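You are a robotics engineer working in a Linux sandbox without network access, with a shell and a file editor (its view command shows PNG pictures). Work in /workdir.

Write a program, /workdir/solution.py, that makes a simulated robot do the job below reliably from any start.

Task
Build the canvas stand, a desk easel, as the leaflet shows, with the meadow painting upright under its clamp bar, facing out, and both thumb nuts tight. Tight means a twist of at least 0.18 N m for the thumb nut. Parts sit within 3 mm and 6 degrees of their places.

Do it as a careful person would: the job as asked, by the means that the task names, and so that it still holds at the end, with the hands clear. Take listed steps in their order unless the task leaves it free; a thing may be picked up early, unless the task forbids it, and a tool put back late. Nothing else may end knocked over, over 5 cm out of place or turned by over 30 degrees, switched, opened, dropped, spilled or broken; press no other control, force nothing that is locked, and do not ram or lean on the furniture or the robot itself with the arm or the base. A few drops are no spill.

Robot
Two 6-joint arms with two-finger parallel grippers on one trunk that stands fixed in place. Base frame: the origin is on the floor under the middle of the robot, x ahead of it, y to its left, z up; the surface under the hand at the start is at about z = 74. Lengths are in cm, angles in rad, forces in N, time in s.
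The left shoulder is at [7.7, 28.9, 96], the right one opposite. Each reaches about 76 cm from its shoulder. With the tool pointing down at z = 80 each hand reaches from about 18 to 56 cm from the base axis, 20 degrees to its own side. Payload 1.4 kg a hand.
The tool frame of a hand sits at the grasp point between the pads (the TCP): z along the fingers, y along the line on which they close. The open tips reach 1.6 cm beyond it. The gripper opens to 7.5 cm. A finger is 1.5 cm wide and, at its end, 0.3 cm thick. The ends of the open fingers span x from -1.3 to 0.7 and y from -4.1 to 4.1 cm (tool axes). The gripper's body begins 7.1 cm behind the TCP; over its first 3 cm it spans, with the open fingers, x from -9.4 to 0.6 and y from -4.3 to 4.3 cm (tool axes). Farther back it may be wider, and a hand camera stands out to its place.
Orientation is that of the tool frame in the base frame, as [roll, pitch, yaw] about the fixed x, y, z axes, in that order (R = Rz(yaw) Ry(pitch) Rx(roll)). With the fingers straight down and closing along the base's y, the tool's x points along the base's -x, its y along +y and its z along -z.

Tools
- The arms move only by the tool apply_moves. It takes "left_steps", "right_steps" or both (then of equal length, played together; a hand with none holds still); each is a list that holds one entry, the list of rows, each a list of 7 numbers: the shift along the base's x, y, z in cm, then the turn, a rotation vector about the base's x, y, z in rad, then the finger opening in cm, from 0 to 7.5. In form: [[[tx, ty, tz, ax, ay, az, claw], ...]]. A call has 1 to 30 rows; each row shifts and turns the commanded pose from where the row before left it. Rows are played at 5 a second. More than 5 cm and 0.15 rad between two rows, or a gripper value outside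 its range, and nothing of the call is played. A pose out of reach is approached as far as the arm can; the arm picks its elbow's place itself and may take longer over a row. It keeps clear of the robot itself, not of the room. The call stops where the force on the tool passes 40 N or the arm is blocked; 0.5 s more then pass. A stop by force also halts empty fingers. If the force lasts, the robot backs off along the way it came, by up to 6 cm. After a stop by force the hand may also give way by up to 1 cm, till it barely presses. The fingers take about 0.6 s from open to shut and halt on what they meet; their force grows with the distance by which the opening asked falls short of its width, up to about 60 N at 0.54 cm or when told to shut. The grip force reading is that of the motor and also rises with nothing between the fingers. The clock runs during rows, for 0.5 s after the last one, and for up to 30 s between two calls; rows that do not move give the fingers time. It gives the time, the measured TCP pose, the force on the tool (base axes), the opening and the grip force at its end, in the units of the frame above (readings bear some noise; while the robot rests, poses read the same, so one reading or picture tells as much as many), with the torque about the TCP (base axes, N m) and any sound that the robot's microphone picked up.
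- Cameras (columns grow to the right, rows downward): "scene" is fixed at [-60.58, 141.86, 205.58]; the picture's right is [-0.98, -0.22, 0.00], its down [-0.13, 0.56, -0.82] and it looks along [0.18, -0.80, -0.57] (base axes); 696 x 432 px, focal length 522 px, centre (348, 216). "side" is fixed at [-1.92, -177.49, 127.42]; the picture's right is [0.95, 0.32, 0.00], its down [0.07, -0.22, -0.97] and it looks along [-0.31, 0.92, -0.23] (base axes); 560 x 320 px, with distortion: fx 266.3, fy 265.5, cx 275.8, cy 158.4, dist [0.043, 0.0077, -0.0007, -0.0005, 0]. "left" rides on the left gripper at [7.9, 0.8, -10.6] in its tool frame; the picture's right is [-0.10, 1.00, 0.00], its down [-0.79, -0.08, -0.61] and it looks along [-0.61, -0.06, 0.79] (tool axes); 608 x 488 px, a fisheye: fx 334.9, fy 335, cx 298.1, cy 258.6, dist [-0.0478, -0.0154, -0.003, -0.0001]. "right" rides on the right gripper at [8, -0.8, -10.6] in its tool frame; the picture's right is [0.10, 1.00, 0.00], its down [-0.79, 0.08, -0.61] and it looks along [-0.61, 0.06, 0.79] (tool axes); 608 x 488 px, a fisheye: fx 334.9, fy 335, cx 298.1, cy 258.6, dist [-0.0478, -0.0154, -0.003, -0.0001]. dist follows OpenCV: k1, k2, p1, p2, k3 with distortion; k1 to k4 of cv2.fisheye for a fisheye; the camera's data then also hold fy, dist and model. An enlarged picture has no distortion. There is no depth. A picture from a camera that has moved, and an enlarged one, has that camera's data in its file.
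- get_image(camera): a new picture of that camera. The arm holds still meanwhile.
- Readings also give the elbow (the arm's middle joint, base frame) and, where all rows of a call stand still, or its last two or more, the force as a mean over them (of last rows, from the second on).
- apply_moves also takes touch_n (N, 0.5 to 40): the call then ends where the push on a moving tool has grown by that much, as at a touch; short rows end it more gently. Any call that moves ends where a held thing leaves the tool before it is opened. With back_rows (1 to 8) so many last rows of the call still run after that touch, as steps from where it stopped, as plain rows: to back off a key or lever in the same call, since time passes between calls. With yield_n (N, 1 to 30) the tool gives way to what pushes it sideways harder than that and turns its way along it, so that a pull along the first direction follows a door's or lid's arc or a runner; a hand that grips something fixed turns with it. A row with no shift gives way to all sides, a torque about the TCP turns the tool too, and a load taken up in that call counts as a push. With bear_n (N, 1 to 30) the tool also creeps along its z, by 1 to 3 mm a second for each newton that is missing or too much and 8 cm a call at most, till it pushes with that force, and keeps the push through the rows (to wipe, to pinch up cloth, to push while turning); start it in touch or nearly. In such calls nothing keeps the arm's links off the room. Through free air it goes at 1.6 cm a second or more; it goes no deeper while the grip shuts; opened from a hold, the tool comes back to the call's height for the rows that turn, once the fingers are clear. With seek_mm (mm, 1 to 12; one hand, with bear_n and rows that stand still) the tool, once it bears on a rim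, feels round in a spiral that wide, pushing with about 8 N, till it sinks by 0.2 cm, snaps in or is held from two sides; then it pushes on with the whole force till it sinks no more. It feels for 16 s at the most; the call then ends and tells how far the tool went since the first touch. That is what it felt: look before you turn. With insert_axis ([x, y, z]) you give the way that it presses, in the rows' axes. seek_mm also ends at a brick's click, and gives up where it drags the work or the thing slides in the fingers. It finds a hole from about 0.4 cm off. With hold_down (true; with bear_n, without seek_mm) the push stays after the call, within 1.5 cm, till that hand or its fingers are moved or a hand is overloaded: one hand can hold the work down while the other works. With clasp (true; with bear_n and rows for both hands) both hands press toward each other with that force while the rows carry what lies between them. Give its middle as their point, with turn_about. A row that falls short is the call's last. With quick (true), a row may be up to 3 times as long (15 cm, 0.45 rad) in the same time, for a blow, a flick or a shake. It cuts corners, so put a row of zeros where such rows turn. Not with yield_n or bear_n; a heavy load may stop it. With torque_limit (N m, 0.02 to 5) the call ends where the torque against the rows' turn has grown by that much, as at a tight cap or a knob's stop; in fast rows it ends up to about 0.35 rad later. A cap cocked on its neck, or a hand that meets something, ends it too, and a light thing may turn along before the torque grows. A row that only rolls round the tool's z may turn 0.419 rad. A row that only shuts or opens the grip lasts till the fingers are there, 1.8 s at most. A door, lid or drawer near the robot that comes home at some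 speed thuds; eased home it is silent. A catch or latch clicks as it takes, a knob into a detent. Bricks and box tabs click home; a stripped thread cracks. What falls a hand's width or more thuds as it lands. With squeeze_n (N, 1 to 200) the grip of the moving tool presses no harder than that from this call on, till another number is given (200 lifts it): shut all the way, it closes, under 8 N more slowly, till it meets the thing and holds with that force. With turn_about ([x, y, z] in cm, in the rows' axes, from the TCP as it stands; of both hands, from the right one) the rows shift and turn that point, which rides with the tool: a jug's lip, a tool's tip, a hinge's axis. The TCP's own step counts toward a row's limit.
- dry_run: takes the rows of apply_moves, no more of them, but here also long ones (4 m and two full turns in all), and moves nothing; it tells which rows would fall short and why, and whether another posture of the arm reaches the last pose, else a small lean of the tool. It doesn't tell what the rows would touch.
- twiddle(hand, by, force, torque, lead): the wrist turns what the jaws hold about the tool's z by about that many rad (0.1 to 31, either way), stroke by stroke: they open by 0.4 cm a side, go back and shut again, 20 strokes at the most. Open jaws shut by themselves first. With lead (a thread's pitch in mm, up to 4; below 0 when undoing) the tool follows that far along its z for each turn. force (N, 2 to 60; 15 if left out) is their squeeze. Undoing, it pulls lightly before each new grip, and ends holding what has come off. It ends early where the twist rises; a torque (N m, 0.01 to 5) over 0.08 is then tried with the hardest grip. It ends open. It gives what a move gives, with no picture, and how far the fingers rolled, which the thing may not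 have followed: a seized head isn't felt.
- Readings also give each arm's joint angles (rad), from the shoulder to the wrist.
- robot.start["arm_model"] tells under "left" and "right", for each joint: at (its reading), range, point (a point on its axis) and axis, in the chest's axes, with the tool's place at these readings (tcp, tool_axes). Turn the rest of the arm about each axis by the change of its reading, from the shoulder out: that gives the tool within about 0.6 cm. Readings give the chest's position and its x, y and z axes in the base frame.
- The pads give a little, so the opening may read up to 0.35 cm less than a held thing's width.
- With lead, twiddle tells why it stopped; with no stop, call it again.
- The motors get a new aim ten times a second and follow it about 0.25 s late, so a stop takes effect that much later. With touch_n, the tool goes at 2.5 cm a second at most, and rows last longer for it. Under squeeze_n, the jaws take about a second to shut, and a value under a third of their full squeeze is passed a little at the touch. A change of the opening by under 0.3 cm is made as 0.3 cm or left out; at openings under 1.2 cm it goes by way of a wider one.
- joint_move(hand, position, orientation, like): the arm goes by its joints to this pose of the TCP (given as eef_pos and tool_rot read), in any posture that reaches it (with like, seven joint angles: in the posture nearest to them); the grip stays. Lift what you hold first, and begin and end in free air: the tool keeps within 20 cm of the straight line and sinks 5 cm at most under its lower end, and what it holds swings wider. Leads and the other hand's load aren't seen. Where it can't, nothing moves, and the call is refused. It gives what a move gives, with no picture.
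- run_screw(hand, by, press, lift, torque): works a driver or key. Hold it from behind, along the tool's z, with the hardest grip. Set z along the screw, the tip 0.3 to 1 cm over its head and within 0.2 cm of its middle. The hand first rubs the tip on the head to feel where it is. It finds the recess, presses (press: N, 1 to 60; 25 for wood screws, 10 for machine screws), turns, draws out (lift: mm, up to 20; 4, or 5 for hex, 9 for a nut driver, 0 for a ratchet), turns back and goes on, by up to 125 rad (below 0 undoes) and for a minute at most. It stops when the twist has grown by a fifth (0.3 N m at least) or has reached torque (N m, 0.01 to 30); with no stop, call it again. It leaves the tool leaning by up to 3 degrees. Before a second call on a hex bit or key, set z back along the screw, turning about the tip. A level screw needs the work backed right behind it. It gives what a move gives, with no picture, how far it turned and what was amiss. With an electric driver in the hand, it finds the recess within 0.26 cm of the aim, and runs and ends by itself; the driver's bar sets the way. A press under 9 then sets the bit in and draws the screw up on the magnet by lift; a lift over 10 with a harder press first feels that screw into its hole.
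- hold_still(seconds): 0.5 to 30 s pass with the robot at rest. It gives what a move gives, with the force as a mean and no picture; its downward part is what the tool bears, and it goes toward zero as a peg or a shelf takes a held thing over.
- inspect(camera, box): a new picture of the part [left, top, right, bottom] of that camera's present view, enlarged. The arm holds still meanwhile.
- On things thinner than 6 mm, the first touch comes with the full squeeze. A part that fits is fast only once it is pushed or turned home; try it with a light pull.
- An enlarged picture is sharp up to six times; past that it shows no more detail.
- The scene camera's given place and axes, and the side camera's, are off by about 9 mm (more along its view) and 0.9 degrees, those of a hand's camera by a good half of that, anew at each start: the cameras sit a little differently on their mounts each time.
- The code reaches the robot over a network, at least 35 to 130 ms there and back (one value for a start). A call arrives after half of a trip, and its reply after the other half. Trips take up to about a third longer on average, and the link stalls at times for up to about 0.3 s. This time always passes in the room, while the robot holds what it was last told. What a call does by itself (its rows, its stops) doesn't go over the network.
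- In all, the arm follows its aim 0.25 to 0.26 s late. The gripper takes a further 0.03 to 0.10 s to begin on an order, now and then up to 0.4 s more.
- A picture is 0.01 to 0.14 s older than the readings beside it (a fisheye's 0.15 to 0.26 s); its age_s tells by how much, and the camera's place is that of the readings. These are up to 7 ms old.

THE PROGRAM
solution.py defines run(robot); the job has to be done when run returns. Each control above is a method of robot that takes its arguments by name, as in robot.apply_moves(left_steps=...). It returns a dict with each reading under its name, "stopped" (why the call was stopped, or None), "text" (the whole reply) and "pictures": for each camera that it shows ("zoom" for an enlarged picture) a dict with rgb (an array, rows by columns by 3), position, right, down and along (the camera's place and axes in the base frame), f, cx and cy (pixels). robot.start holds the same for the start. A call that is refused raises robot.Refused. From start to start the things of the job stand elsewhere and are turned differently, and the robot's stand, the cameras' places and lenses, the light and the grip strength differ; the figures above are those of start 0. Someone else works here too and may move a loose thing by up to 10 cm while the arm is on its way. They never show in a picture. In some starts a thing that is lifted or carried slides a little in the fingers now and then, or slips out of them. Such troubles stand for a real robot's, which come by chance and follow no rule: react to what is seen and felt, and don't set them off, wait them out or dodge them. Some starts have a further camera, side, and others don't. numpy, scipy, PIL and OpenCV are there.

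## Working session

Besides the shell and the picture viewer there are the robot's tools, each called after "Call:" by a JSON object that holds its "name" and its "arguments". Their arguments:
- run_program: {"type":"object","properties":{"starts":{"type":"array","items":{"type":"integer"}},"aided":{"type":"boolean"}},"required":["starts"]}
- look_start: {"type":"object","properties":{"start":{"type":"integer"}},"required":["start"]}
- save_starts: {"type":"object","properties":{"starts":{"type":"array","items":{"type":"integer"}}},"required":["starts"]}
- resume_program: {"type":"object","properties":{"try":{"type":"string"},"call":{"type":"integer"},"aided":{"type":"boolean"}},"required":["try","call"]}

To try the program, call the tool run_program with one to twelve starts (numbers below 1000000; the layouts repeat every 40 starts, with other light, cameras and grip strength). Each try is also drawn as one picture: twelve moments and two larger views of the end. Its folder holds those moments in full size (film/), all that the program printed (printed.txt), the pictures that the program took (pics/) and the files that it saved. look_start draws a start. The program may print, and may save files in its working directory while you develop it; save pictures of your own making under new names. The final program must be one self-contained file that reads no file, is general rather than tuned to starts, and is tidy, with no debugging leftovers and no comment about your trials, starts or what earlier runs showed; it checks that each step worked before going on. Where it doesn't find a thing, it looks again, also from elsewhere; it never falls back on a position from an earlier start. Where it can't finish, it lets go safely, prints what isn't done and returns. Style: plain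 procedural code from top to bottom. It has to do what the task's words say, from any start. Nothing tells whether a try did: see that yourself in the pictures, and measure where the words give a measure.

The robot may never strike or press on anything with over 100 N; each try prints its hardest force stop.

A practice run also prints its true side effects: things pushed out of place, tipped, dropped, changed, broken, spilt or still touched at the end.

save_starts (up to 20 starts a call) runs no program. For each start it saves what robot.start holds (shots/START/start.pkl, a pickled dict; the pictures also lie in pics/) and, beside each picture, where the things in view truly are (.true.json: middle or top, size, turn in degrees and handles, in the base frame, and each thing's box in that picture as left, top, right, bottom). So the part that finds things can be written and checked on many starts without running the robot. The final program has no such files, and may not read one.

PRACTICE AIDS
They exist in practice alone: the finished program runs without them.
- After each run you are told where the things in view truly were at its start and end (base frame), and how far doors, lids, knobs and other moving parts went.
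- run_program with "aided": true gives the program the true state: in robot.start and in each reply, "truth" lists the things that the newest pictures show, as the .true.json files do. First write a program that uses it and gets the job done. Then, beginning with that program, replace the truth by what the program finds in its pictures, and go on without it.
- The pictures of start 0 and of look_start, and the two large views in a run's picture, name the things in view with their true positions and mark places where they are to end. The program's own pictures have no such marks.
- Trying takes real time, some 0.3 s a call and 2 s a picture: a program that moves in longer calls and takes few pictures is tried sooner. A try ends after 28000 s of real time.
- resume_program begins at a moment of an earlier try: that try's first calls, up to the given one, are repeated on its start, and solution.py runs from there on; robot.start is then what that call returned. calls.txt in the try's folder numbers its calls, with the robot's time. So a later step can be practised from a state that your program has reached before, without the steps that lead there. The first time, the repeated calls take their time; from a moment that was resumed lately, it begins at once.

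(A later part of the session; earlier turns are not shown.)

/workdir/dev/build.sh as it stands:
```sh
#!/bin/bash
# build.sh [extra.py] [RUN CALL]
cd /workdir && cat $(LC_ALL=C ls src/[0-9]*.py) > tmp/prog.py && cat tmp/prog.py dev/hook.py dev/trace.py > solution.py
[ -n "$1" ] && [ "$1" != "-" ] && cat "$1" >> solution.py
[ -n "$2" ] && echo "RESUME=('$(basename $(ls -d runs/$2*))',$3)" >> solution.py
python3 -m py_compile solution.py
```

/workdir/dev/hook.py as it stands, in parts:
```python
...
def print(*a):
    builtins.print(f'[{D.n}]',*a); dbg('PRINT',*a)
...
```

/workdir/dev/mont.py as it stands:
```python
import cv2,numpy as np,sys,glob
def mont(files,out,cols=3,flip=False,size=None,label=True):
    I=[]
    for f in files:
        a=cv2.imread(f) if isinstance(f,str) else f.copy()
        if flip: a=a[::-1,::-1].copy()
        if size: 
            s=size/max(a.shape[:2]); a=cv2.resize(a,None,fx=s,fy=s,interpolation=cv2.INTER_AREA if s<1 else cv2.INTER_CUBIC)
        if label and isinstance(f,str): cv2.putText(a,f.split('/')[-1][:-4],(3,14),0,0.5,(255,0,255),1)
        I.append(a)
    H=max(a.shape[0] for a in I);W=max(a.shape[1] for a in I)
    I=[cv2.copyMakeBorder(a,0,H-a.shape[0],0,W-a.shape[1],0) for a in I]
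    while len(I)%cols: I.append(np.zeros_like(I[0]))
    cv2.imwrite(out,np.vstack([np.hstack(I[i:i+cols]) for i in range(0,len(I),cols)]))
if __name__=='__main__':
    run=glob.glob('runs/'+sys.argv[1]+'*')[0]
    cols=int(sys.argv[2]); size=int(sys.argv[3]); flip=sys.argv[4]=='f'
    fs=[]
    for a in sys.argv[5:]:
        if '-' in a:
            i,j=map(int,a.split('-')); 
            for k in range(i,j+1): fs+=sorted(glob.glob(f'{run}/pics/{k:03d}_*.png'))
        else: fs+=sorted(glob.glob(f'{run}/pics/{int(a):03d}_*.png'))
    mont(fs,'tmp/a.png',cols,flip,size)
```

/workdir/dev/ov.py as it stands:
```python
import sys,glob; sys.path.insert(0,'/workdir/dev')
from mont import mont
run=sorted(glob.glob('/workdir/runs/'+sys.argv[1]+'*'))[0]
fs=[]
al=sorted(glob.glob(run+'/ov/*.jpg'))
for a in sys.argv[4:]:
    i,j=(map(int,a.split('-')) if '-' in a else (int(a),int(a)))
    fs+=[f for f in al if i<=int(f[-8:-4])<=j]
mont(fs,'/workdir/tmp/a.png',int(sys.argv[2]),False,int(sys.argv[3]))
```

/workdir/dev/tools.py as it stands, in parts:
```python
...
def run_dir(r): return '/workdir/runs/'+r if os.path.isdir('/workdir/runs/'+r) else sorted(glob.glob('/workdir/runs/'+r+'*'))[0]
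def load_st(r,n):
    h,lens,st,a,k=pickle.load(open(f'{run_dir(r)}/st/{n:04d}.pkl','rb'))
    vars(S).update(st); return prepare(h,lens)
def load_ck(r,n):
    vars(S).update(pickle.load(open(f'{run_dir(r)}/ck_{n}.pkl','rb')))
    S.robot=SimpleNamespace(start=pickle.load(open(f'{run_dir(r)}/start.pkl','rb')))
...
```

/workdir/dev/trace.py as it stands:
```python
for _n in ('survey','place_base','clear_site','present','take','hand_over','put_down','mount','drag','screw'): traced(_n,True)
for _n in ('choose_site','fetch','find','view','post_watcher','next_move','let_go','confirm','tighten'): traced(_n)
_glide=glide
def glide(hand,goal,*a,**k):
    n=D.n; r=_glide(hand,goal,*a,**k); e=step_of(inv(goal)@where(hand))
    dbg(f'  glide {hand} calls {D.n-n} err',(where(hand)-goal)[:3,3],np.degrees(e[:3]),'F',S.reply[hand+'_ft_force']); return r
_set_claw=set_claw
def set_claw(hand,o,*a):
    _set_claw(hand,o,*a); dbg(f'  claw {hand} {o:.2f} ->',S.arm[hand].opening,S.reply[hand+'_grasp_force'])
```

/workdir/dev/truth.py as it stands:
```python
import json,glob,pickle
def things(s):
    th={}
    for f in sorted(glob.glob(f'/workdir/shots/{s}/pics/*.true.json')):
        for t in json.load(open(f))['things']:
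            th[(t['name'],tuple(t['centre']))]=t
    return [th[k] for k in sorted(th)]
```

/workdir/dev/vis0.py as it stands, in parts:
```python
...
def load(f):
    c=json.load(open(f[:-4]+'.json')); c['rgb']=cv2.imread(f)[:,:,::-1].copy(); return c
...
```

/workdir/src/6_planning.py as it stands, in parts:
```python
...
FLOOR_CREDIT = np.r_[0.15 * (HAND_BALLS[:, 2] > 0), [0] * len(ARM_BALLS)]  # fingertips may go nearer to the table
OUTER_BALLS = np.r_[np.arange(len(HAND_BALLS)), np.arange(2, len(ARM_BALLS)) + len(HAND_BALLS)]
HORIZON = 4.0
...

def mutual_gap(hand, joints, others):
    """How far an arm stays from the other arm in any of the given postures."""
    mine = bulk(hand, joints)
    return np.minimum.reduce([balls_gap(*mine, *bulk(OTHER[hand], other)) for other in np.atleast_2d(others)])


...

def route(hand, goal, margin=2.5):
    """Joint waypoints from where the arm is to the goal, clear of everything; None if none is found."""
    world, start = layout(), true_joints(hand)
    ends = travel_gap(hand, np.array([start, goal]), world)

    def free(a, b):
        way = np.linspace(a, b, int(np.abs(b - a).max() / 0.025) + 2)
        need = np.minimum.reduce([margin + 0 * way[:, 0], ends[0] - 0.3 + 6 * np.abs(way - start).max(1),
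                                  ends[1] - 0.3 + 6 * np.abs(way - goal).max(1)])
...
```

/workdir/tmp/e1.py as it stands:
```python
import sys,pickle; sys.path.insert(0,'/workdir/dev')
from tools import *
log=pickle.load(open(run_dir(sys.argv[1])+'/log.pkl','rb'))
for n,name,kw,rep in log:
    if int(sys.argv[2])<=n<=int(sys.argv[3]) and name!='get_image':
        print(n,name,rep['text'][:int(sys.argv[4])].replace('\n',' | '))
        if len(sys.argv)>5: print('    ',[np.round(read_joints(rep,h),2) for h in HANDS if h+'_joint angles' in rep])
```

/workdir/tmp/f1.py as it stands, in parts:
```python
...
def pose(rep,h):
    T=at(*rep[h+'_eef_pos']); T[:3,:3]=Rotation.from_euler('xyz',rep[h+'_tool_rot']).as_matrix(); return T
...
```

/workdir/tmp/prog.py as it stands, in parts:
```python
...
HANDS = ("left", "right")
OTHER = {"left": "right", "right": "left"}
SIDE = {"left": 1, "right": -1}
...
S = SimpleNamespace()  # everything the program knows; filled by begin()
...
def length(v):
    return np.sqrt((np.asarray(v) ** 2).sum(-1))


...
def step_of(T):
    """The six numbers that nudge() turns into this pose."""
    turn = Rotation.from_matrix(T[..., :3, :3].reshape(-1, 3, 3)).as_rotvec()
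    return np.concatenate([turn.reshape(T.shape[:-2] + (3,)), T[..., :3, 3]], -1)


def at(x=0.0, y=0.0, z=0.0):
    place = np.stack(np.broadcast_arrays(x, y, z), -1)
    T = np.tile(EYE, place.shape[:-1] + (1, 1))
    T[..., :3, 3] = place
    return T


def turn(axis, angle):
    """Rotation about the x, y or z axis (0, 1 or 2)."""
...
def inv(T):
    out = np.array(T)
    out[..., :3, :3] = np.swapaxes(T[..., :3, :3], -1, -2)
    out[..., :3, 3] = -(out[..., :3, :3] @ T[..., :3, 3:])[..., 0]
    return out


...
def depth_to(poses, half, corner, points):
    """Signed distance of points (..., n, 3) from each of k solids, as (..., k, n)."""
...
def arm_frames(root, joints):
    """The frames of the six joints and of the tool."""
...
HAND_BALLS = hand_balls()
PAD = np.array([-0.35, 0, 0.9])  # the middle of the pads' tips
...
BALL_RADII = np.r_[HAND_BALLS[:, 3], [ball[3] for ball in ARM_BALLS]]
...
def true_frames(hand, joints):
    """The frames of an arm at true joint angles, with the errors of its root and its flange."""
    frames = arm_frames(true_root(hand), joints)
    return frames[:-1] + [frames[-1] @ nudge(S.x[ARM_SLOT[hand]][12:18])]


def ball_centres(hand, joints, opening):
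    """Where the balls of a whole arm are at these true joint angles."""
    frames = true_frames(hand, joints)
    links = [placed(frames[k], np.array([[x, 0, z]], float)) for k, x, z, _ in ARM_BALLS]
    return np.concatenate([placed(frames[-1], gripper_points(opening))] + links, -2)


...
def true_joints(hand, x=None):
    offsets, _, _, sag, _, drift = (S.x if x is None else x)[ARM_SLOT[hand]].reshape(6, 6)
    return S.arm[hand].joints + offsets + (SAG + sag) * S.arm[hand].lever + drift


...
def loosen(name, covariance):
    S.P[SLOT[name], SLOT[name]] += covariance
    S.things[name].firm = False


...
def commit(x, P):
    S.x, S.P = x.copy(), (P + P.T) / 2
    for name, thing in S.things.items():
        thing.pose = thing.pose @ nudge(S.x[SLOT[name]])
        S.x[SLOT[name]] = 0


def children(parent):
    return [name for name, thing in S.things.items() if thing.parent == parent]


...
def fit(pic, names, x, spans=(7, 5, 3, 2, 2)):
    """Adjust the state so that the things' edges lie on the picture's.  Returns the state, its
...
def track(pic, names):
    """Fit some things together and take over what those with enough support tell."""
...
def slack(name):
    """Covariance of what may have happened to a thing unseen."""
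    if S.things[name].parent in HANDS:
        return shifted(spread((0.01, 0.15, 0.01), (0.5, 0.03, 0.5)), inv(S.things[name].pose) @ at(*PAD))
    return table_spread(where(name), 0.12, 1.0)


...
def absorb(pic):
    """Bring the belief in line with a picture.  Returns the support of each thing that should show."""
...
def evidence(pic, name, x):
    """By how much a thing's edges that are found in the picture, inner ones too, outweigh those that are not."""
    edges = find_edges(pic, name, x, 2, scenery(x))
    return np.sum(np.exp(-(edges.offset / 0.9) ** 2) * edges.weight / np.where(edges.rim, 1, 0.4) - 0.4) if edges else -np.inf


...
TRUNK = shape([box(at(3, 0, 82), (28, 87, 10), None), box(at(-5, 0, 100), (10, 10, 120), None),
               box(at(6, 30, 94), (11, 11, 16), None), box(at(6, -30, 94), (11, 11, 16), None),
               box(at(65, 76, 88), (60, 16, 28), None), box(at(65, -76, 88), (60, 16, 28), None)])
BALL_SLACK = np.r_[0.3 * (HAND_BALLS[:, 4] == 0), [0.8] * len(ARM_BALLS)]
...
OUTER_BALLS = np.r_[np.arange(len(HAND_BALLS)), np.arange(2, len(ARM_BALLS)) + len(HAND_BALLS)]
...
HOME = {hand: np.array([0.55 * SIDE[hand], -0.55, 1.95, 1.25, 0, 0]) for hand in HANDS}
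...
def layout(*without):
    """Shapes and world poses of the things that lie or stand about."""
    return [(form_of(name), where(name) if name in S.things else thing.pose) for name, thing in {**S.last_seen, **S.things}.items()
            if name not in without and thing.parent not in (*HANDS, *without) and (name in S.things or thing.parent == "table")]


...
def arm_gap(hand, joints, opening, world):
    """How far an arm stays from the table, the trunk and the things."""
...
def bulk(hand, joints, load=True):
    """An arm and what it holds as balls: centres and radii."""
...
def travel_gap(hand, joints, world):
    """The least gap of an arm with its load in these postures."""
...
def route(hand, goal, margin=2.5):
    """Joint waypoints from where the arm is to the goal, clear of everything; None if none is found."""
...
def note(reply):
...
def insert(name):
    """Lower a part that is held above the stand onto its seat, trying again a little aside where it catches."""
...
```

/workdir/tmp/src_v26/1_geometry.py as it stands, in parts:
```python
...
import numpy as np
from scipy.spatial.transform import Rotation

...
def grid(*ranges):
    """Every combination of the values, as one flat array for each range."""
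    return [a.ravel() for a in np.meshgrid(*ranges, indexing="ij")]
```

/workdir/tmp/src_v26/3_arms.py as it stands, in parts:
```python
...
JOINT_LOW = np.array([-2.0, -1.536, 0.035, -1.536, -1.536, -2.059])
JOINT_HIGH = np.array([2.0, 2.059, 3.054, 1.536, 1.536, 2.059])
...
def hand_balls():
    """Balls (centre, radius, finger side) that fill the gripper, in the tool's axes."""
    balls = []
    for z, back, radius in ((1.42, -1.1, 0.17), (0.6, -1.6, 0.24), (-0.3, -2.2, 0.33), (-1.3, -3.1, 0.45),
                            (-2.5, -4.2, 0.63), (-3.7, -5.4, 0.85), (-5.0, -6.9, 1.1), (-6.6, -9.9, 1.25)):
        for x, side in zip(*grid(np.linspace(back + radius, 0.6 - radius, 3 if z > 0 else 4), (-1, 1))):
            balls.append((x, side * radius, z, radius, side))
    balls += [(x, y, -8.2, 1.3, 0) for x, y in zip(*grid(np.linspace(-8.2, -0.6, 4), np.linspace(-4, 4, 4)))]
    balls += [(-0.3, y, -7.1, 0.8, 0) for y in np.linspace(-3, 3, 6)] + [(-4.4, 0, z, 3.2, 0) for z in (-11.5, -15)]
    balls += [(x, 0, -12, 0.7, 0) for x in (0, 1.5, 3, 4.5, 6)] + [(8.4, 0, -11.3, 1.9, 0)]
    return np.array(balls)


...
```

```bash
cd /workdir; cat > tmp/e2.py <<'E'
import sys,pickle; sys.path.insert(0,'/workdir/dev')
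from tools import *
load_ck('027_start1',325)
log=pickle.load(open(run_dir('027_start1')+'/log.pkl','rb'))
for n,name,kw,rep in log:
    if n in (320,322,324,325,326,328,329,330):
        note(rep)
        l,r=true_joints('left'),true_joints('right')
        a,ra=bulk('left',l); b,rb=bulk('right',r)
        d=length(a[:,None]-b[None])-ra[:,None]-rb[None]; i,j=np.unravel_index(d.argmin(),d.shape)
        print(n,d.min().round(2),i,j,len(HAND_BALLS),a[i],b[j],travel_gap('left',l[None],layout()))
        print('   ',[x for x in rep['text'].split('\n') if 'reach' in x or 'stopped' in x])
        if n==320:
            for rr in (r,): print(route('right',HOME['right']))
E
python3 tmp/e2.py
```

```text
320 1.05 114 11 90 [ 47.952   6.467 109.231] [ 46.767   6.945 109.043] [-0.948]
    []
[[ 1.031 -0.03   2.287 -0.678 -0.353 -1.657]
 [-0.761 -0.079  1.546  0.701 -0.141 -0.385]
 [-0.55  -0.55   1.95   1.25   0.     0.   ]]
322 0.24 52 53 90 [ 37.731   3.527 104.454] [ 36.934   1.401 105.993] [-1.758]
    ['left hand out of reach, approached as far as the arm can: row 20 (row 20: the arm would meet the other arm; short by 2.4 cm and 0.035 rad)', 'stopped in row 21 (left hand): the force on the tool passed its limit at 44 N (the readings are from after the stop) (hand on the other arm); the commanded pose is now the measured one']
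324 1.81 52 53 90 [ 35.473   5.393 107.434] [ 36.913   1.49  106.308] [-0.19]
    []
325 5.4 52 53 90 [ 35.473   5.393 107.434] [ 35.97   -2.395 106.192] [3.354]
    []
326 0.91 44 53 90 [ 34.443  -0.766 105.866] [ 36.252  -3.475 105.819] [-1.093]
    ['stopped in row 8 (left hand): the force on the tool passed its limit at 48 N (the readings are from after the stop) (hand on the other arm); the commanded pose is now the measured one']
328 2.9 52 52 90 [ 32.067  -0.09  112.085] [ 35.335  -2.934 115.307] [0.899]
    []
329 4.95 131 41 90 [ 44.176  -4.734 102.207] [ 42.909  -6.803 107.478] [2.953]
    []
330 -0.19 20 53 90 [ 34.12   -7.22  105.529] [ 35.494  -7.383 106.126] [-2.193]
    []
```

```bash
cd /workdir; full(){ awk -v a=$2 -v b=$3 '{ if (match($0,/^\[ *[0-9]+/)) n=substr($0,2,RLENGTH-1)+0; if (n>=a && n<=b) print }' runs/$1/dbg.txt | grep -v -e CHECKP -e discover -e ' find ' -e '< fetch' -e '< present' -e '< mount' -e next_move| cut -c1-130; }; for a in "027_start16 105 118" "027_start3 28 33" "027_start3 374 381" "027_start5 622 629" "027_start7 208 215" "027_start7 509 516" "027_start1 60 66"; do echo "== $a"; full $a | tail -14; set -- $a; python3 tmp/e1.py $1 $2 $3 3000 | grep -o -e '^[0-9]* ' -e 'out of reach, appr[^|]*' | grep -B1 reach | grep -v '^--' | paste - - | cut -c1-200; done
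```

```text
== 027_start16 105 118
[ 112  293.8] > present upright 1
[ 112  293.8] > fetch upright 1
[ 113  302.3] PRINT Setback: no free way was found for the left hand.
[ 114  306.8] > mount upright 1
[ 114  306.8] > present upright 1
[ 114  306.8] > fetch upright 1
[ 115  311.5] PRINT Setback: no free way was found for the left hand.
[ 116  318.2] > mount upright 1
[ 116  318.2] > present upright 1
[ 116  318.2] > fetch upright 1
[ 117  325.8] PRINT Setback: no free way was found for the left hand.
[ 118  330.1] > mount upright 1
[ 118  330.1] > present upright 1
[ 118  330.1] > fetch upright 1
== 027_start3 28 33
[  28   88.2]   claw right 5.40 -> 5.41 0.1
[  29   94.6] < take right base TROUBLE no free way was found for the right hand
[  29   94.6] < place_base  TROUBLE no free way was found for the right hand
[  29   94.6] PRINT Setback: no free way was found for the right hand.
[  30  100.2] > place_base 
[  30  100.2] > clear_site 
[  30  100.2] < clear_site   12.1s
[  30  100.2] > fetch base
[  30  100.2] > take left base
[  31  103.9]   claw left 5.40 -> 5.41 0.1
== 027_start3 374 381
[ 378  634.0]   glide left calls 1 err [ 0.03 -0.05 -0.62] [-0.07 -0.18 -0.27] F [-1.6, 0.6, 0.4]
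[ 379  634.0] absorb left  base=0.68/0.18 upright 1=0.47/0.18 upright 2=0.44/0.16 back rail=0.79/0.08 ledge=0.76/0.19 painting=0.7
[ 379  634.0] < let_go back rail base  7.9s
[ 379  634.0] > mount painting
[ 379  634.0] > present painting
[ 379  634.0] > fetch painting
[ 379  634.0] > take right painting 99
[ 380  636.2]   claw right 4.24 -> 4.21 0.1
[ 380  636.2] < take right painting 99 TROUBLE no free way was found for the right hand
[ 380  636.2] PRINT Setback: no free way was found for the right hand.
[ 381  646.0] > mount painting
[ 381  646.0] > present painting
[ 381  646.0] > fetch painting
[ 381  646.0] > take right painting 99
== 027_start5 622 629
[ 623  840.1] absorb right  base=0.82/0.04 ledge=0.88/0.09 upright 1=0.07/0.04 painting=0.88/0.17 rest=0.79/0.17 clamp bar=0.93/0.
[ 623  840.1]    after sink [ 0.16 -0.21  0.12  0.16 -0.14  0.1 ]
[ 623  840.1] > let_go back rail base
[ 624  843.2]   claw right 3.90 -> 3.9 0.1
[ 625  845.7]   glide right calls 1 err [-0.06  0.04 -0.49] [ 0.04 -0.25  0.04] F [0.9, -0.1, -1.5]
[ 626  845.7] absorb right  base=0.73/0.16 ledge=0.85/0.15 upright 1=0.66/0.14 back rail=0.85/0.13 painting=0.91/0.23 rest=0.76/0.
[ 626  845.7] < let_go back rail base  8.7s
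[ 626  845.7] > mount painting
[ 626  845.7] > present painting
[ 626  845.7] > fetch painting
[ 626  845.7] > take right painting
[ 627  849.3]   claw right 3.40 -> 3.41 0.0
[ 628  855.1] < take right painting TROUBLE no free way was found for the right hand
[ 628  855.1] PRINT Setback: no free way was found for the right hand.
== 027_start7 208 215
[ 214  397.1] < hand_over ledge TROUBLE no free way was found for the left hand
[ 214  397.1] PRINT Setback: no free way was found for the left hand.
208 	out of reach, approached as far as the arm can: row 22 (row 22: the arm would meet the other arm; short by 0.9 cm and 0.017 rad) 
209 	out of reach, approached as far as the arm can: row 2 (row 2: the arm would meet the other arm; short by 2.4 cm and 0.07 rad) 
210 	out of reach, approached as far as the arm can: row 1 (row 1: the arm would meet the other arm; short by 2.2 cm and 0.087 rad) 
211 	out of reach, approached as far as the arm can: row 1 (row 1: the arm would meet the other arm; short by 1.5 cm and 0.035 rad) 
212 	out of reach, approached as far as the arm can: row 1 (row 1: the arm would meet the other arm; short by 2.2 cm and 0.087 rad) 
213 	out of reach, approached as far as the arm can: row 1 (row 1: the arm would meet the other arm; short by 1.1 cm and 0.052 rad) 
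214 	out of reach, approached as far as the arm can: row 1 (row 1: the arm would meet the other arm; short by 2.1 cm and 0.087 rad) 
215 	out of reach, approached as far as the arm can: row 2 (row 2: the arm would meet the other arm; short by 0.4 cm and 0.0 rad) 
== 027_start7 509 516
[ 512  840.9]   glide right calls 1 err [ 0.12  0.   -0.21] [-0.37 -0.07  0.2 ] F [-1.6, 0.5, -1.4]
[ 513  840.9] absorb right  leaflet=0.92/0.20 base=0.90/0.11 ledge=0.83/0.09 clamp bar=0.38/0.07 upright 1=0.50/0.08 upright 2=0.7
[ 513  840.9] < let_go head rail base  6.4s
[ 513  840.9] > mount nut 1
[ 513  840.9] > present nut 1
[ 513  840.9] > fetch nut 1
[ 513  840.9] > take right nut 1 1
[ 514  843.3]   claw right 4.40 -> 4.4 0.1
[ 515  849.5] < take right nut 1 1 TROUBLE no free way was found for the right hand
[ 515  849.5] PRINT Setback: no free way was found for the right hand.
[ 516  855.5] > mount nut 1
[ 516  855.5] > present nut 1
[ 516  855.5] > fetch nut 1
[ 516  855.5] > take right nut 1 0
== 027_start1 60 66
[  64  168.1] < put_down back rail  32.0s
[  64  168.1] < clear_site   69.1s
[  64  168.1] > fetch base
[  64  168.1] > take left base
[  65  171.0]   claw left 5.40 -> 5.38 0.0
[  65  171.0] < take left base TROUBLE no free way was found for the left hand
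[  65  171.0] < place_base  TROUBLE no free way was found for the left hand
[  65  171.0] PRINT Setback: no free way was found for the left hand.
[  65  171.0] > place_base 
[  65  171.0] > clear_site 
[  65  171.0] < clear_site   3.4s
[  65  171.0] > fetch base
[  65  171.0] > take right base
[  66  180.6]   claw right 5.40 -> 5.41 0.0
```

```bash
cd /workdir; cat > tmp/e3.py <<'E'
import sys,pickle,re,glob; sys.path.insert(0,'/workdir/dev')
from tools import *
# all "out of reach" reports in a run set with model gaps
for r in sorted(glob.glob('/workdir/runs/'+sys.argv[1]+'*')):
    if not os.path.exists(r+'/log.pkl'): continue
    nm=os.path.basename(r); log=pickle.load(open(r+'/log.pkl','rb'))
    cks=sorted(int(re.findall(r'ck_(\d+)',f)[0]) for f in glob.glob(r+'/ck_*.pkl'))
    last=-9;cnt=0
    for n,name,kw,rep in log:
        m=[x for x in rep.get('text','').split('\n') if 'out of reach' in x]
        if m:
            if n-last>6:
                c=max(k for k in cks if k<=n); load_ck(nm,c); note(rep)
                h='left' if 'left_steps' in kw else 'right'
                a,ra=bulk('left',true_joints('left'),False); b,rb=bulk('right',true_joints('right'),False)
                d=length(a[:,None]-b[None])-ra[:,None]-rb[None]; i,j=np.unravel_index(d.argmin(),d.shape)
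                fl=[arm_frames(S.arm[x].root,S.arm[x].joints)[-1] for x in HANDS]
                print(nm,n,h,re.findall(r'\((.*)\)',m[0])[0][:95],'| gap',d.min().round(1),i,j,'q',S.arm[h].joints.round(2))
            last=n
E
python3 tmp/e3.py 027
```

```text
027_start1 85 right row 1: the arm can't take that pose from this posture; short by 0.0 cm and 0.052 rad | gap 42.8 90 89 q [ 0.39  0.75  1.54  0.83 -0.22  1.44]
027_start1 322 left row 20: the arm would meet the other arm; short by 2.4 cm and 0.035 rad | gap 0.2 52 53 q [-0.54  0.06  2.11  0.12 -0.12  0.61]
027_start1 810 left row 21: the arm would meet the other arm; short by 3.1 cm and 0.122 rad | gap -0.3 52 53 q [-0.78  0.45  1.68  0.98  0.07  1.01]
027_start1 952 left row 17: the arm would meet the other arm; short by 2.0 cm and 0.017 rad | gap 2.0 96 101 q [-0.57  0.73  1.45  1.01  0.02 -1.51]
027_start1 989 left row 22: the arm would meet the other arm; short by 3.4 cm and 0.07 rad | gap -0.3 89 82 q [-0.34  1.05  0.91  1.13  0.04 -1.  ]
027_start14 205 left row 4: the arm would meet the other arm; short by 0.4 cm and 0.0 rad | gap -1.0 36 53 q [-0.92  0.12  1.61  0.6   0.11  0.31]
027_start7 208 left row 22: the arm would meet the other arm; short by 0.9 cm and 0.017 rad | gap -0.3 68 63 q [-0.76  0.02  1.83  0.34  0.11 -0.28]
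```

```bash
cd /workdir; cp -r src tmp/src_v27; python3 - <<'E'
import re
p='src/6_planning.py'; s=open(p).read()
i=s.index('def route(')
s=s[:i]+'''def waypoints(hand, start, goal, world, margin):
    """Postures to go by: ways out of a cramped start and goal, and a scatter between them with the arm raised."""
    low, high, count = JOINT_LOW + 0.15, JOINT_HIGH - 0.15, 500
    groups = []
    for end in (start, goal):
        near = np.clip(end + S.random.uniform(0.05, 0.25, (200, 1)) * S.random.normal(size=(200, 6)), low, high)
        groups.append(near[np.argsort(3 * np.abs(near - end).max(1) - travel_gap(hand, near, world))[:10]])
    vias = start + S.random.uniform(0, 1, (count, 1)) * (goal - start) + S.random.uniform(0, 1, (count, 1)) * (
        S.random.normal(size=(count, 6)) * 0.6 - (0, 0.7, 0, 0, 0, 0))
    vias = np.clip(vias, low + (0, 0.45, 0.55, 0, 0, 0), high)
    return np.vstack([start, goal, *groups, vias[travel_gap(hand, vias, world) > margin + 0.5][:70]])


def route(hand, goal, margin=2.5):
    """Joint waypoints from where the arm is to the goal, clear of everything; None if none is found."""
    world, start = layout(), true_joints(hand)
    ends = travel_gap(hand, np.array([start, goal]), world)

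    def free(a, b):
        way = np.linspace(a, b, int(np.abs(b - a).max() / 0.025) + 2)
        need = np.minimum.reduce([margin + 0 * way[:, 0], ends[0] - 0.3 + 6 * np.abs(way - start).max(1),
                                  ends[1] - 0.3 + 6 * np.abs(way - goal).max(1)])
        return all((travel_gap(hand, way[part], world) >= need[part]).all()
                   for part in (slice(2, None, 5), slice(None)) if len(way[part]))

    if ends[1] < -0.5:
        return None
    if free(start, goal):
        return np.array([goal])
    nodes, checked = waypoints(hand, start, goal, world, margin), set()
    effort = length((nodes[:, None] - nodes) * (1.5, 1.5, 1.2, 0.7, 0.7, 0.5)) + 0.2
    for _ in range(200):
        before, path = dijkstra(effort, indices=1, return_predecessors=True)[1], [0]
        while path[-1] != 1 and before[0] >= 0:
            path.append(before[path[-1]])
        for a, b in zip(path, path[1:]):
            if (a, b) not in checked and not free(nodes[a], nodes[b]):
                effort[[a, b]] *= 1.04
                effort[:, [a, b]] *= 1.04
                effort[a, b] = effort[b, a] = np.inf
                break
            checked.add((a, b))
        else:
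            return nodes[path[1:]] if len(path) > 1 else None
    return None
'''
open(p,'w').write(s)
p='src/1_geometry.py'; s=open(p).read()
s=s.replace("from scipy.spatial.transform","from scipy.sparse.csgraph import dijkstra\nfrom scipy.spatial.transform")
open(p,'w').write(s)
p='src/3_arms.py'; s=open(p).read()
old=s[s.index("    for z, back, radius in"):s.index("    balls += [(x, y, -8.2")]
new='''    for z, radius in ((1.42, 0.17), (0.6, 0.24), (-0.3, 0.33), (-1.3, 0.45), (-2.5, 0.63), (-3.7, 0.85), (-5.0, 1.1), (-6.6, 1.25)):
        back = max(-1.1 + 1.13 * (z - 1.42), -9.9)
        for x, side in zip(*grid(np.linspace(back + radius, 0.6 - radius, 3 + (z < 0) + (z < -3)), (-1, 1))):
            balls.append((x, side * radius, z, radius, side))
        balls += [(back + 0.5, side * (2 * radius - 0.4), z, 0.4, side) for side in (-1, 1) if radius > 0.6]
'''
s=s.replace(old,new); open(p,'w').write(s)
E
bash dev/build.sh; cat > tmp/e4.py <<'E'
import sys,pickle,re,glob; sys.path.insert(0,'/workdir/dev')
from tools import *
import importlib.util
for nm,n0,h in (('027_start1',320,'right'),('027_start1',808,'right'),('027_start1',951,'right'),('027_start1',988,'right'),('027_start14',203,'right'),('027_start7',207,'right'),('027_start7',514,'right'),('027_start16',112,'left'),('027_start17',28,'left'),('027_start17',28,'right')):
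    r=run_dir(nm); log=pickle.load(open(r+'/log.pkl','rb'))
    cks=sorted(int(re.findall(r'ck_(\d+)',f)[0]) for f in glob.glob(r+'/ck_*.pkl'))
    load_ck(nm,max(k for k in cks if k<=n0))
    for n,name,kw,rep in log:
        if n<=n0 and 'left_joint angles' in rep: last=rep
    note(last); out=[];t=time.time()
    for k in range(6):
        w=route(h,HOME[h]); out.append(None if w is None else len(w))
    print(nm,n0,h,travel_gap(h,np.array([true_joints(h),HOME[h]]),layout()),out,round((time.time()-t)/6,2),children('left'),children('right'))
E
python3 tmp/e4.py
```

```text
027_start1 320 right [-0.402  1.187] [2, 2, 2, 2, 3, 3] 0.67 [] ['ledge']
027_start1 808 right [3.265 1.148] [3, 3, 3, 3, 4, 3] 0.96 [] []
027_start1 951 right [2.848 1.147] [None, None, None, None, None, None] 1.46 [] []
027_start1 988 right [2.04  1.148] [None, None, None, None, None, None] 1.41 [] []
027_start14 203 right [0.906 1.058] [3, 3, 3, None, 3, None] 0.45 [] []
027_start7 207 right [0.501 1.023] [3, 3, 3, 3, 3, 3] 0.43 ['ledge'] []
027_start7 514 right [3.167 1.012] [3, 3, 2, 2, 2, 3] 0.47 [] []
027_start16 112 left [4.   1.37] [1, 1, 1, 1, 1, 1] 0.06 ['upright 1'] []
027_start17 28 left [1.408 0.514] [None, 4, 3, None, 3, None] 0.95 [] []
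027_start17 28 right [1.781 0.501] [None, None, None, None, None, None] 0.85 [] []
```

```bash
cd /workdir; cat > tmp/e5.py <<'E'
import sys,pickle,re,glob; sys.path.insert(0,'/workdir/dev')
from tools import *
load_ck('027_start1',325)
def why(h,q,op=7.5):
    c=ball_centres(h,q,op)[OUTER_BALLS]; r=(BALL_RADII+BALL_SLACK)[OUTER_BALLS]
    d=depth_to(TRUNK.poses,TRUNK.half,TRUNK.corner,c)-r; k,i=np.unravel_index(d.argmin(),d.shape)
    print(h,q,'solid',k,'ball',OUTER_BALLS[i]-len(HAND_BALLS),c[i],d.min().round(2),'tcp',true_frames(h,q)[-1][:3,3],'gap',arm_gap(h,q,op,[]))
for h in HANDS:
    why(h,HOME[h])
    for q in ([0.55,-0.4,1.85,1.25,0,0],[0.55,-0.3,1.7,1.2,0,0],[0.55,-0.45,1.9,1.0,0,0],[0.5,-0.2,1.6,1.2,0,0],[0.7,-0.2,1.6,1.2,0,0]):
        why(h,np.array(q)*(SIDE[h],1,1,1,1,1))
E
python3 tmp/e5.py
```

```text
left [ 0.55 -0.55  1.95  1.25  0.    0.  ] solid 2 ball 2 [  1.4    27.805 108.07 ] 1.27 tcp [ 21.954  40.4   105.694] gap 1.2695168675281936
left [ 0.55 -0.4   1.85  1.25  0.    0.  ] solid 2 ball 2 [  2.98   28.781 109.046] 2.25 tcp [ 24.356  41.875 106.019] gap 2.2464472404772495
left [ 0.55 -0.3   1.7   1.2   0.    0.  ] solid 2 ball 2 [  4.095  29.468 109.539] 2.74 tcp [ 28.014  44.138 108.876] gap 2.738590065272999
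left [ 0.55 -0.45  1.9   1.    0.    0.  ] solid 2 ball 2 [  2.439  28.447 108.752] 1.95 tcp [ 28.121  44.196 107.8  ] gap 1.9518967461260788
left [ 0.5 -0.2  1.6  1.2  0.   0. ] solid 2 ball 2 [  5.227  30.211 109.897] 3.1 tcp [ 30.9    44.243 109.561] gap 3.0972614470793305
left [ 0.7 -0.2  1.6  1.2  0.   0. ] solid 2 ball 2 [  5.316  30.082 109.898] 3.1 tcp [ 27.689  48.934 109.524] gap 3.09829448381893
right [-0.55 -0.55  1.95  1.25  0.    0.  ] solid 3 ball 2 [  1.722 -26.945 107.986] 1.19 tcp [ 22.271 -39.588 105.793] gap 1.1858749408545295
right [-0.55 -0.4   1.85  1.25  0.    0.  ] solid 3 ball 2 [  3.295 -27.918 108.977] 2.18 tcp [ 24.668 -41.067 106.139] gap 2.1769558246278367
right [-0.55 -0.3   1.7   1.2   0.    0.  ] solid 3 ball 2 [  4.406 -28.605 109.479] 2.68 tcp [ 28.306 -43.32  109.029] gap 2.67908555987884
right [-0.55 -0.45  1.9   1.    0.    0.  ] solid 3 ball 2 [  2.757 -27.585 108.678] 1.88 tcp [ 28.418 -43.386 107.955] gap 1.877565755651557
right [-0.5 -0.2  1.6  1.2  0.   0. ] solid 3 ball 2 [  5.534 -29.348 109.848] 3.05 tcp [ 31.188 -43.428 109.729] gap 3.048208292486433
right [-0.7 -0.2  1.6  1.2  0.   0. ] solid 3 ball 2 [  5.623 -29.219 109.849] 3.05 tcp [ 27.968 -48.114 109.708] gap 3.0487812659768823
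```

```bash
cd /workdir; sed -i 's/np.arange(2, len(ARM_BALLS))/np.arange(3, len(ARM_BALLS))/' src/6_planning.py; bash dev/build.sh; python3 tmp/e4.py
```

```text
027_start1 320 right [-0.402  4.   ] [1, 1, 1, 1, 1, 1] 0.05 [] ['ledge']
027_start1 808 right [4. 4.] [3, 2, 2, 2, 2, 2] 0.64 [] []
027_start1 951 right [3.798 4.   ] [2, 2, 3, 3, 3, 2] 0.63 [] []
027_start1 988 right [2.613 4.   ] [3, 3, 3, 2, 3, 2] 0.5 [] []
027_start14 203 right [0.906 4.   ] [2, 2, 2, 2, 2, 2] 0.36 [] []
027_start7 207 right [0.501 4.   ] [2, 2, 2, 2, 2, 2] 0.37 ['ledge'] []
027_start7 514 right [3.906 4.   ] [1, 1, 1, 1, 1, 1] 0.03 [] []
027_start16 112 left [4. 4.] [1, 1, 1, 1, 1, 1] 0.04 ['upright 1'] []
027_start17 28 left [4.    3.832] [1, 1, 1, 1, 1, 1] 0.02 [] []
027_start17 28 right [4.    3.981] [1, 1, 1, 1, 1, 1] 0.02 [] []
```

```bash
cd /workdir; python3 - <<'E'
p='src/6_planning.py'; s=open(p).read()
s=s.replace('''def mutual_gap(hand, joints, others):''','''def mutual_gap(hand, joints, others, load=True):''')
s=s.replace("*bulk(OTHER[hand], other))","*bulk(OTHER[hand], other, load))")
s=s.replace("    if ends[1] < -0.5:\n","    if mutual_gap(hand, goal, true_joints(OTHER[hand]), load=False) < 1.5:\n")
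open(p,'w').write(s)
E
bash dev/build.sh; cat > tmp/e6.py <<'E'
import sys,pickle,re,glob; sys.path.insert(0,'/workdir/dev')
from tools import *
ims=[]
for n in (273,277,284,291,295,301):
    pic=load_st('027_start1',n); name='ledge'; sh=absorb(pic); T0=S.things[name].pose.copy()
    before=deepcopy((S.x,S.P,S.things)); out=[]
    for k in (1,4,9):
        S.x,S.P,S.things=deepcopy(before)
        loosen(name,slack(name)*k); s=track(pic,[name]); 
        out.append((k,round(s.get(name,0),2),np.degrees(step_of(S.things[name].pose@inv(T0))[1]).round(1),round(evidence(pic,name,S.x),1)))
    for a in np.arange(-0.6,0.61,0.15):
        S.x,S.P,S.things=deepcopy(before)
        S.things[name].pose=at(*PAD)@turn(1,a)@at(*-PAD)@T0
        loosen(name,slack(name)); x,P,s=fit(pic,[name],S.x,(12,9,7,5,3,2,2)); commit(x,P)
        out.append((round(a,2),round(s.get(name,0),2),np.degrees(step_of(S.things[name].pose@inv(T0))[1]).round(1),round(evidence(pic,name,S.x),1)))
    print(n,round(sh[name],2),[tuple(float(v) for v in o) for o in out])
E
python3 tmp/e6.py
```

```text
273 0.4 [(1.0, 0.91, 7.9, 34.9), (4.0, 0.92, 7.9, 35.3), (9.0, 0.9, 7.9, 35.4), (-0.6, 0.08, -37.8, -14.9), (-0.45, 0.12, -29.0, -10.8), (-0.3, 0.13, -19.1, -17.0), (-0.15, 0.33, -3.0, -2.2), (0.0, 0.26, -1.5, -6.3), (0.15, 0.91, 7.9, 35.3), (0.3, 0.26, 14.8, -18.4), (0.45, 0.12, 24.4, -26.4), (0.6, 0.12, 32.1, -26.5)]
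277 0.07 [(1.0, 0.91, 8.0, 38.9), (4.0, 0.89, 8.0, 39.4), (9.0, 0.89, 8.0, 40.0), (-0.6, 0.15, -36.9, -11.7), (-0.45, 0.19, -25.6, -9.9), (-0.3, 0.14, -16.9, -13.9), (-0.15, 0.15, -8.2, -18.9), (0.0, 0.12, 3.0, -2.5), (0.15, 0.46, 6.5, -4.2), (0.3, 0.15, 17.5, -20.7), (0.45, 0.07, 24.6, -29.6), (0.6, 0.11, 28.0, -29.4)]
284 0.43 [(1.0, 0.5, 0.6, 1.7), (4.0, 0.49, -1.0, 5.7), (9.0, 0.49, -1.1, 3.2), (-0.6, 0.11, -37.9, -8.5), (-0.45, 0.11, -30.1, -10.5), (-0.3, 0.15, -19.0, -14.5), (-0.15, 0.36, -2.7, -1.2), (0.0, 0.45, -1.1, 3.8), (0.15, 0.89, 7.7, 34.7), (0.3, 0.38, 11.7, -13.4), (0.45, 0.1, 22.8, -25.5), (0.6, 0.14, 29.6, -22.0)]
291 0.08 [(1.0, 0.28, 0.0, -19.8), (4.0, 0.39, 0.0, -19.8), (9.0, 0.31, 0.0, -19.8), (-0.6, 0.09, -34.0, -15.6), (-0.45, 0.11, -24.3, -14.1), (-0.3, 0.21, -15.5, -6.3), (-0.15, 0.24, -6.0, -13.9), (0.0, 0.17, -1.0, -4.1), (0.15, 0.37, 7.4, 0.4), (0.3, 0.17, 15.7, -17.5), (0.45, 0.15, 27.8, -22.1), (0.6, 0.24, 33.4, -14.0)]
295 0.09 [(1.0, 0.26, 0.0, -22.0), (4.0, 0.41, 0.0, -22.0), (9.0, 0.5, 3.3, 1.6), (-0.6, 0.11, -30.2, -13.3), (-0.45, 0.1, -27.2, -15.8), (-0.3, 0.1, -18.9, -19.1), (-0.15, 0.1, -3.5, -11.6), (0.0, 0.1, 0.3, -2.6), (0.15, 0.13, 5.6, -23.4), (0.3, 0.21, 19.6, -19.2), (0.45, 0.12, 26.6, -25.1), (0.6, 0.07, 33.5, -23.6)]
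301 0.3 [(1.0, 0.3, 0.0, -19.0), (4.0, 0.29, 0.0, -19.0), (9.0, 0.32, 0.0, -19.0), (-0.6, 0.08, -34.5, -12.7), (-0.45, 0.08, -24.7, -10.6), (-0.3, 0.16, -13.9, -8.9), (-0.15, 0.25, -6.4, -5.4), (0.0, 0.2, -1.3, 8.6), (0.15, 0.21, 10.5, -10.1), (0.3, 0.3, 13.2, -16.0), (0.45, 0.19, 26.9, -12.0), (0.6, 0.15, 29.1, -17.8)]
```

```bash
cd /workdir; awk '{ if (match($0,/^\[ *[0-9]+/)) n=substr($0,2,RLENGTH-1)+0; if (n>=88 && n<=160) print }' runs/027_start5/dbg.txt | grep -v -e CHECKP -e discover -e ' find '| sed -e 's/leaflet=[^ ]* //; s/painting=[^ ]* //; s/rest=[^ ]* //;s/clamp bar=[^ ]* //;s/head rail=[^ ]* //;s/back rail=[^ ]* //;s/ledge=[^ ]* //;s/cup=[^ ]* //;s/nut .=[^ ]* //g' | cut -c1-130 | head -90; python3 dev/ov.py 027_start5 4 450 100-135
```

```text
[  88  186.4]   glide right calls 3 err [ 0.12  0.1  -0.05] [-0.1   0.11 -0.11] F [0.8, 0.2, 0.8]
[  89  186.4] absorb right  upright 1=0.70/0.10 0.4s
[  90  187.9]   glide right calls 1 err [-0.08 -0.01  0.1 ] [ 0.07 -0.39  0.39] F [0.4, -0.1, 0.4]
[  91  188.9]   claw right 0.00 -> 1.12 53.8
[  92  190.0]   claw left 3.70 -> 3.69 0.1
[  93  192.4]   glide left calls 1 err [ 0.1  -0.02  0.52] [-0.45 -0.56  0.42] F [1.7, -0.6, 1.5]
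[  94  192.4] absorb right  upright 1=0.92/0.09 0.3s
[  94  192.4] < hand_over upright 1  39.0s
[  94  192.4] < fetch upright 1  60.4s
[  97  203.4] absorb right  base=0.59/0.07 upright 2=0.91/0.07 upright 1=0.88/0.41 0.6s
[  97  203.4] < present upright 1  78.3s
[  97  203.4] > post_watcher upright 1
[  98  204.9]   claw left 7.50 -> 7.49 0.0
[  99  210.4] < post_watcher upright 1 True 10.1s
[ 100  210.4] absorb left  base=0.69/0.36 upright 1=0.94/0.59 0.2s
[ 101  212.3]   glide right calls 1 err [ 0.06  0.02 -0.06] [ 0.05 -0.04 -0.28] F [0.9, -0.4, 0.0]
[ 102  212.3] absorb left  base=0.68/0.01 upright 1=0.91/0.10 0.2s
[ 103  212.3] absorb right  base=0.68/0.10 upright 1=0.80/0.01 upright 2=0.85/0.19 0.3s
[ 103  212.3]    line_up [-0.14 -0.05  4.59]
[ 104  214.3]    line_up [-0.11 -0.04  4.29]
[ 105  215.3]    line_up [-0.11 -0.04  4.29]
[ 106  216.4]    line_up [ 0.1  -0.03  4.04]
[ 107  217.7]    sink 3.64 lag 0.12 push 0.9 [ 0.03 -0.03  3.76] [-2.7, 0.5, 0.9]
[ 108  218.9]    sink 3.24 lag 0.5 push 10.7 [ 0.42 -0.04  3.74] [-0.8, -3.2, 11.2]
[ 110  219.9] absorb left  base=0.70/0.05 upright 1=0.90/0.12 0.5s
[ 111  219.9] absorb right  base=0.72/0.12 upright 1=0.88/0.04 upright 2=0.88/0.15 0.7s
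[ 111  219.9]    after sink [0.03 0.   3.69]
[ 112  222.1]   glide right calls 1 err [-0.05 -0.17 -0.2 ] [-0.34  0.62  0.12] F [0.2, -0.1, 0.2]
[ 113  222.1] absorb left  base=0.74/0.03 upright 1=0.94/0.21 0.2s
[ 114  222.1] absorb right  base=0.72/0.09 upright 1=0.91/0.07 upright 2=0.87/0.15 0.2s
[ 115  222.1] absorb left zoom base=0.67/0.02 upright 1=0.89/0.01 0.3s
[ 115  222.1]    line_up [-0.07  0.38  4.44]
[ 116  224.4]    line_up [0.04 0.01 4.44]
[ 117  225.5]    line_up [ 0.1  -0.15  4.27]
[ 118  226.5]    line_up [ 0.09 -0.1   4.13]
[ 119  227.8]    sink 3.73 lag 0.02 push -0.1 [ 0.15 -0.05  3.75] [-0.9, -1.4, 0.5]
[ 120  229.0]    sink 3.33 lag 0.31 push 5.0 [0.25 0.03 3.64] [-3.3, -2.0, 5.3]
[ 121  230.3]    sink 2.93 lag 0.62 push 11.0 [0.48 0.03 3.55] [-2.7, -1.1, 11.5]
[ 123  231.3] absorb left  base=0.71/0.07 upright 1=0.93/0.12 0.2s
[ 124  231.3] absorb right  base=0.70/0.10 upright 1=0.90/0.03 upright 2=0.88/0.16 0.3s
[ 124  231.3]    after sink [-0.01 -0.03  3.66]
[ 125  233.4]   glide right calls 1 err [ 0.1  -0.13 -0.4 ] [-0.    0.51  0.48] F [0.6, 1.0, 0.2]
[ 126  233.4] absorb left  base=0.72/0.02 upright 1=0.90/0.18 0.6s
[ 127  233.4] absorb right  base=0.71/0.10 upright 1=0.93/0.09 upright 2=0.88/0.14 0.7s
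[ 128  233.4] absorb left zoom base=0.68/0.02 upright 1=0.89/0.01 0.2s
[ 128  233.4]    line_up [-0.12  0.21  4.25]
[ 129  235.8]    line_up [-0.14 -0.    4.25]
[ 130  236.9]    line_up [-0.18  0.1   4.15]
[ 131  237.9]    line_up [-0.17  0.05  4.19]
[ 132  239.0]    line_up [ 0.06 -0.02  4.11]
[ 133  240.2]    sink 3.71 lag -0.04 push 3.5 [-0.02  0.06  3.67] [-1.2, -1.6, 3.7]
[ 134  241.5]    sink 3.31 lag 0.3 push 9.3 [0.57 0.09 3.61] [-1.0, -2.7, 9.6]
[ 136  242.6] absorb left  base=0.70/0.09 upright 1=0.89/0.21 0.7s
[ 137  242.6] absorb right  base=0.74/0.07 upright 1=0.88/0.03 upright 2=0.90/0.11 0.6s
[ 137  242.6]    after sink [-0.11  0.1   3.63]
[ 138  244.8]   glide right calls 1 err [ 0.1  -0.05 -0.28] [ 0.13  0.57 -0.04] F [-2.0, 1.3, -0.2]
[ 139  244.8] absorb left  base=0.70/0.01 upright 1=0.96/0.13 0.3s
[ 140  244.8] absorb right  base=0.76/0.04 upright 1=0.92/0.06 upright 2=0.89/0.09 0.3s
[ 141  244.8] absorb left zoom base=0.70/0.01 upright 1=0.87/0.01 0.2s
[ 141  244.8]    line_up [-0.11  0.04  4.38]
[ 142  247.2]    line_up [-0.12 -0.06  4.26]
[ 143  248.2]    line_up [-0.02  0.06  4.21]
[ 144  249.5]    sink 3.81 lag 0.11 push -0.2 [-0.16 -0.16  3.92] [0.4, 0.0, 0.1]
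[ 145  250.8]    sink 3.41 lag 0.24 push 4.0 [ 0.07 -0.24  3.65] [0.0, -0.6, 4.3]
[ 146  252.0]    sink 3.01 lag 0.57 push 5.7 [ 0.78 -0.14  3.57] [-3.6, -0.6, 5.4]
[ 148  253.0] absorb left  base=0.68/0.04 upright 1=0.90/0.17 1.0s
[ 149  253.0] absorb right  base=0.78/0.08 upright 1=0.87/0.08 upright 2=0.85/0.12 0.3s
[ 149  253.0]    after sink [ 0.11 -0.12  3.63]
[ 150  255.6]   glide right calls 1 err [ 0.08 -0.05 -0.24] [-0.15  0.37 -0.2 ] F [0.2, 1.0, 0.7]
[ 151  255.6] absorb left  base=0.68/0.01 upright 1=0.91/0.08 0.4s
[ 152  255.6] absorb right  base=0.75/0.02 upright 1=0.84/0.01 upright 2=0.88/0.04 0.5s
[ 153  255.6] absorb left zoom base=0.76/0.01 upright 1=0.89/0.01 0.3s
[ 153  255.6]    line_up [-0.18  0.04  4.44]
[ 154  258.1]    line_up [-0.15  0.03  4.39]
[ 155  259.1]    line_up [-0.01  0.12  4.13]
[ 156  260.4]    sink 3.73 lag 0.14 push 1.7 [ 0.22 -0.1   3.87] [0.0, -0.6, 0.8]
[ 157  261.6]    sink 3.33 lag 0.23 push 3.9 [ 0.19 -0.06  3.56] [0.6, -0.8, 3.1]
[ 158  262.9]    sink 2.93 lag 0.63 push 8.6 [ 0.36 -0.04  3.55] [-2.8, -1.9, 7.3]
[ 160  263.9] absorb left  base=0.70/0.05 upright 1=0.91/0.11 0.2s
```

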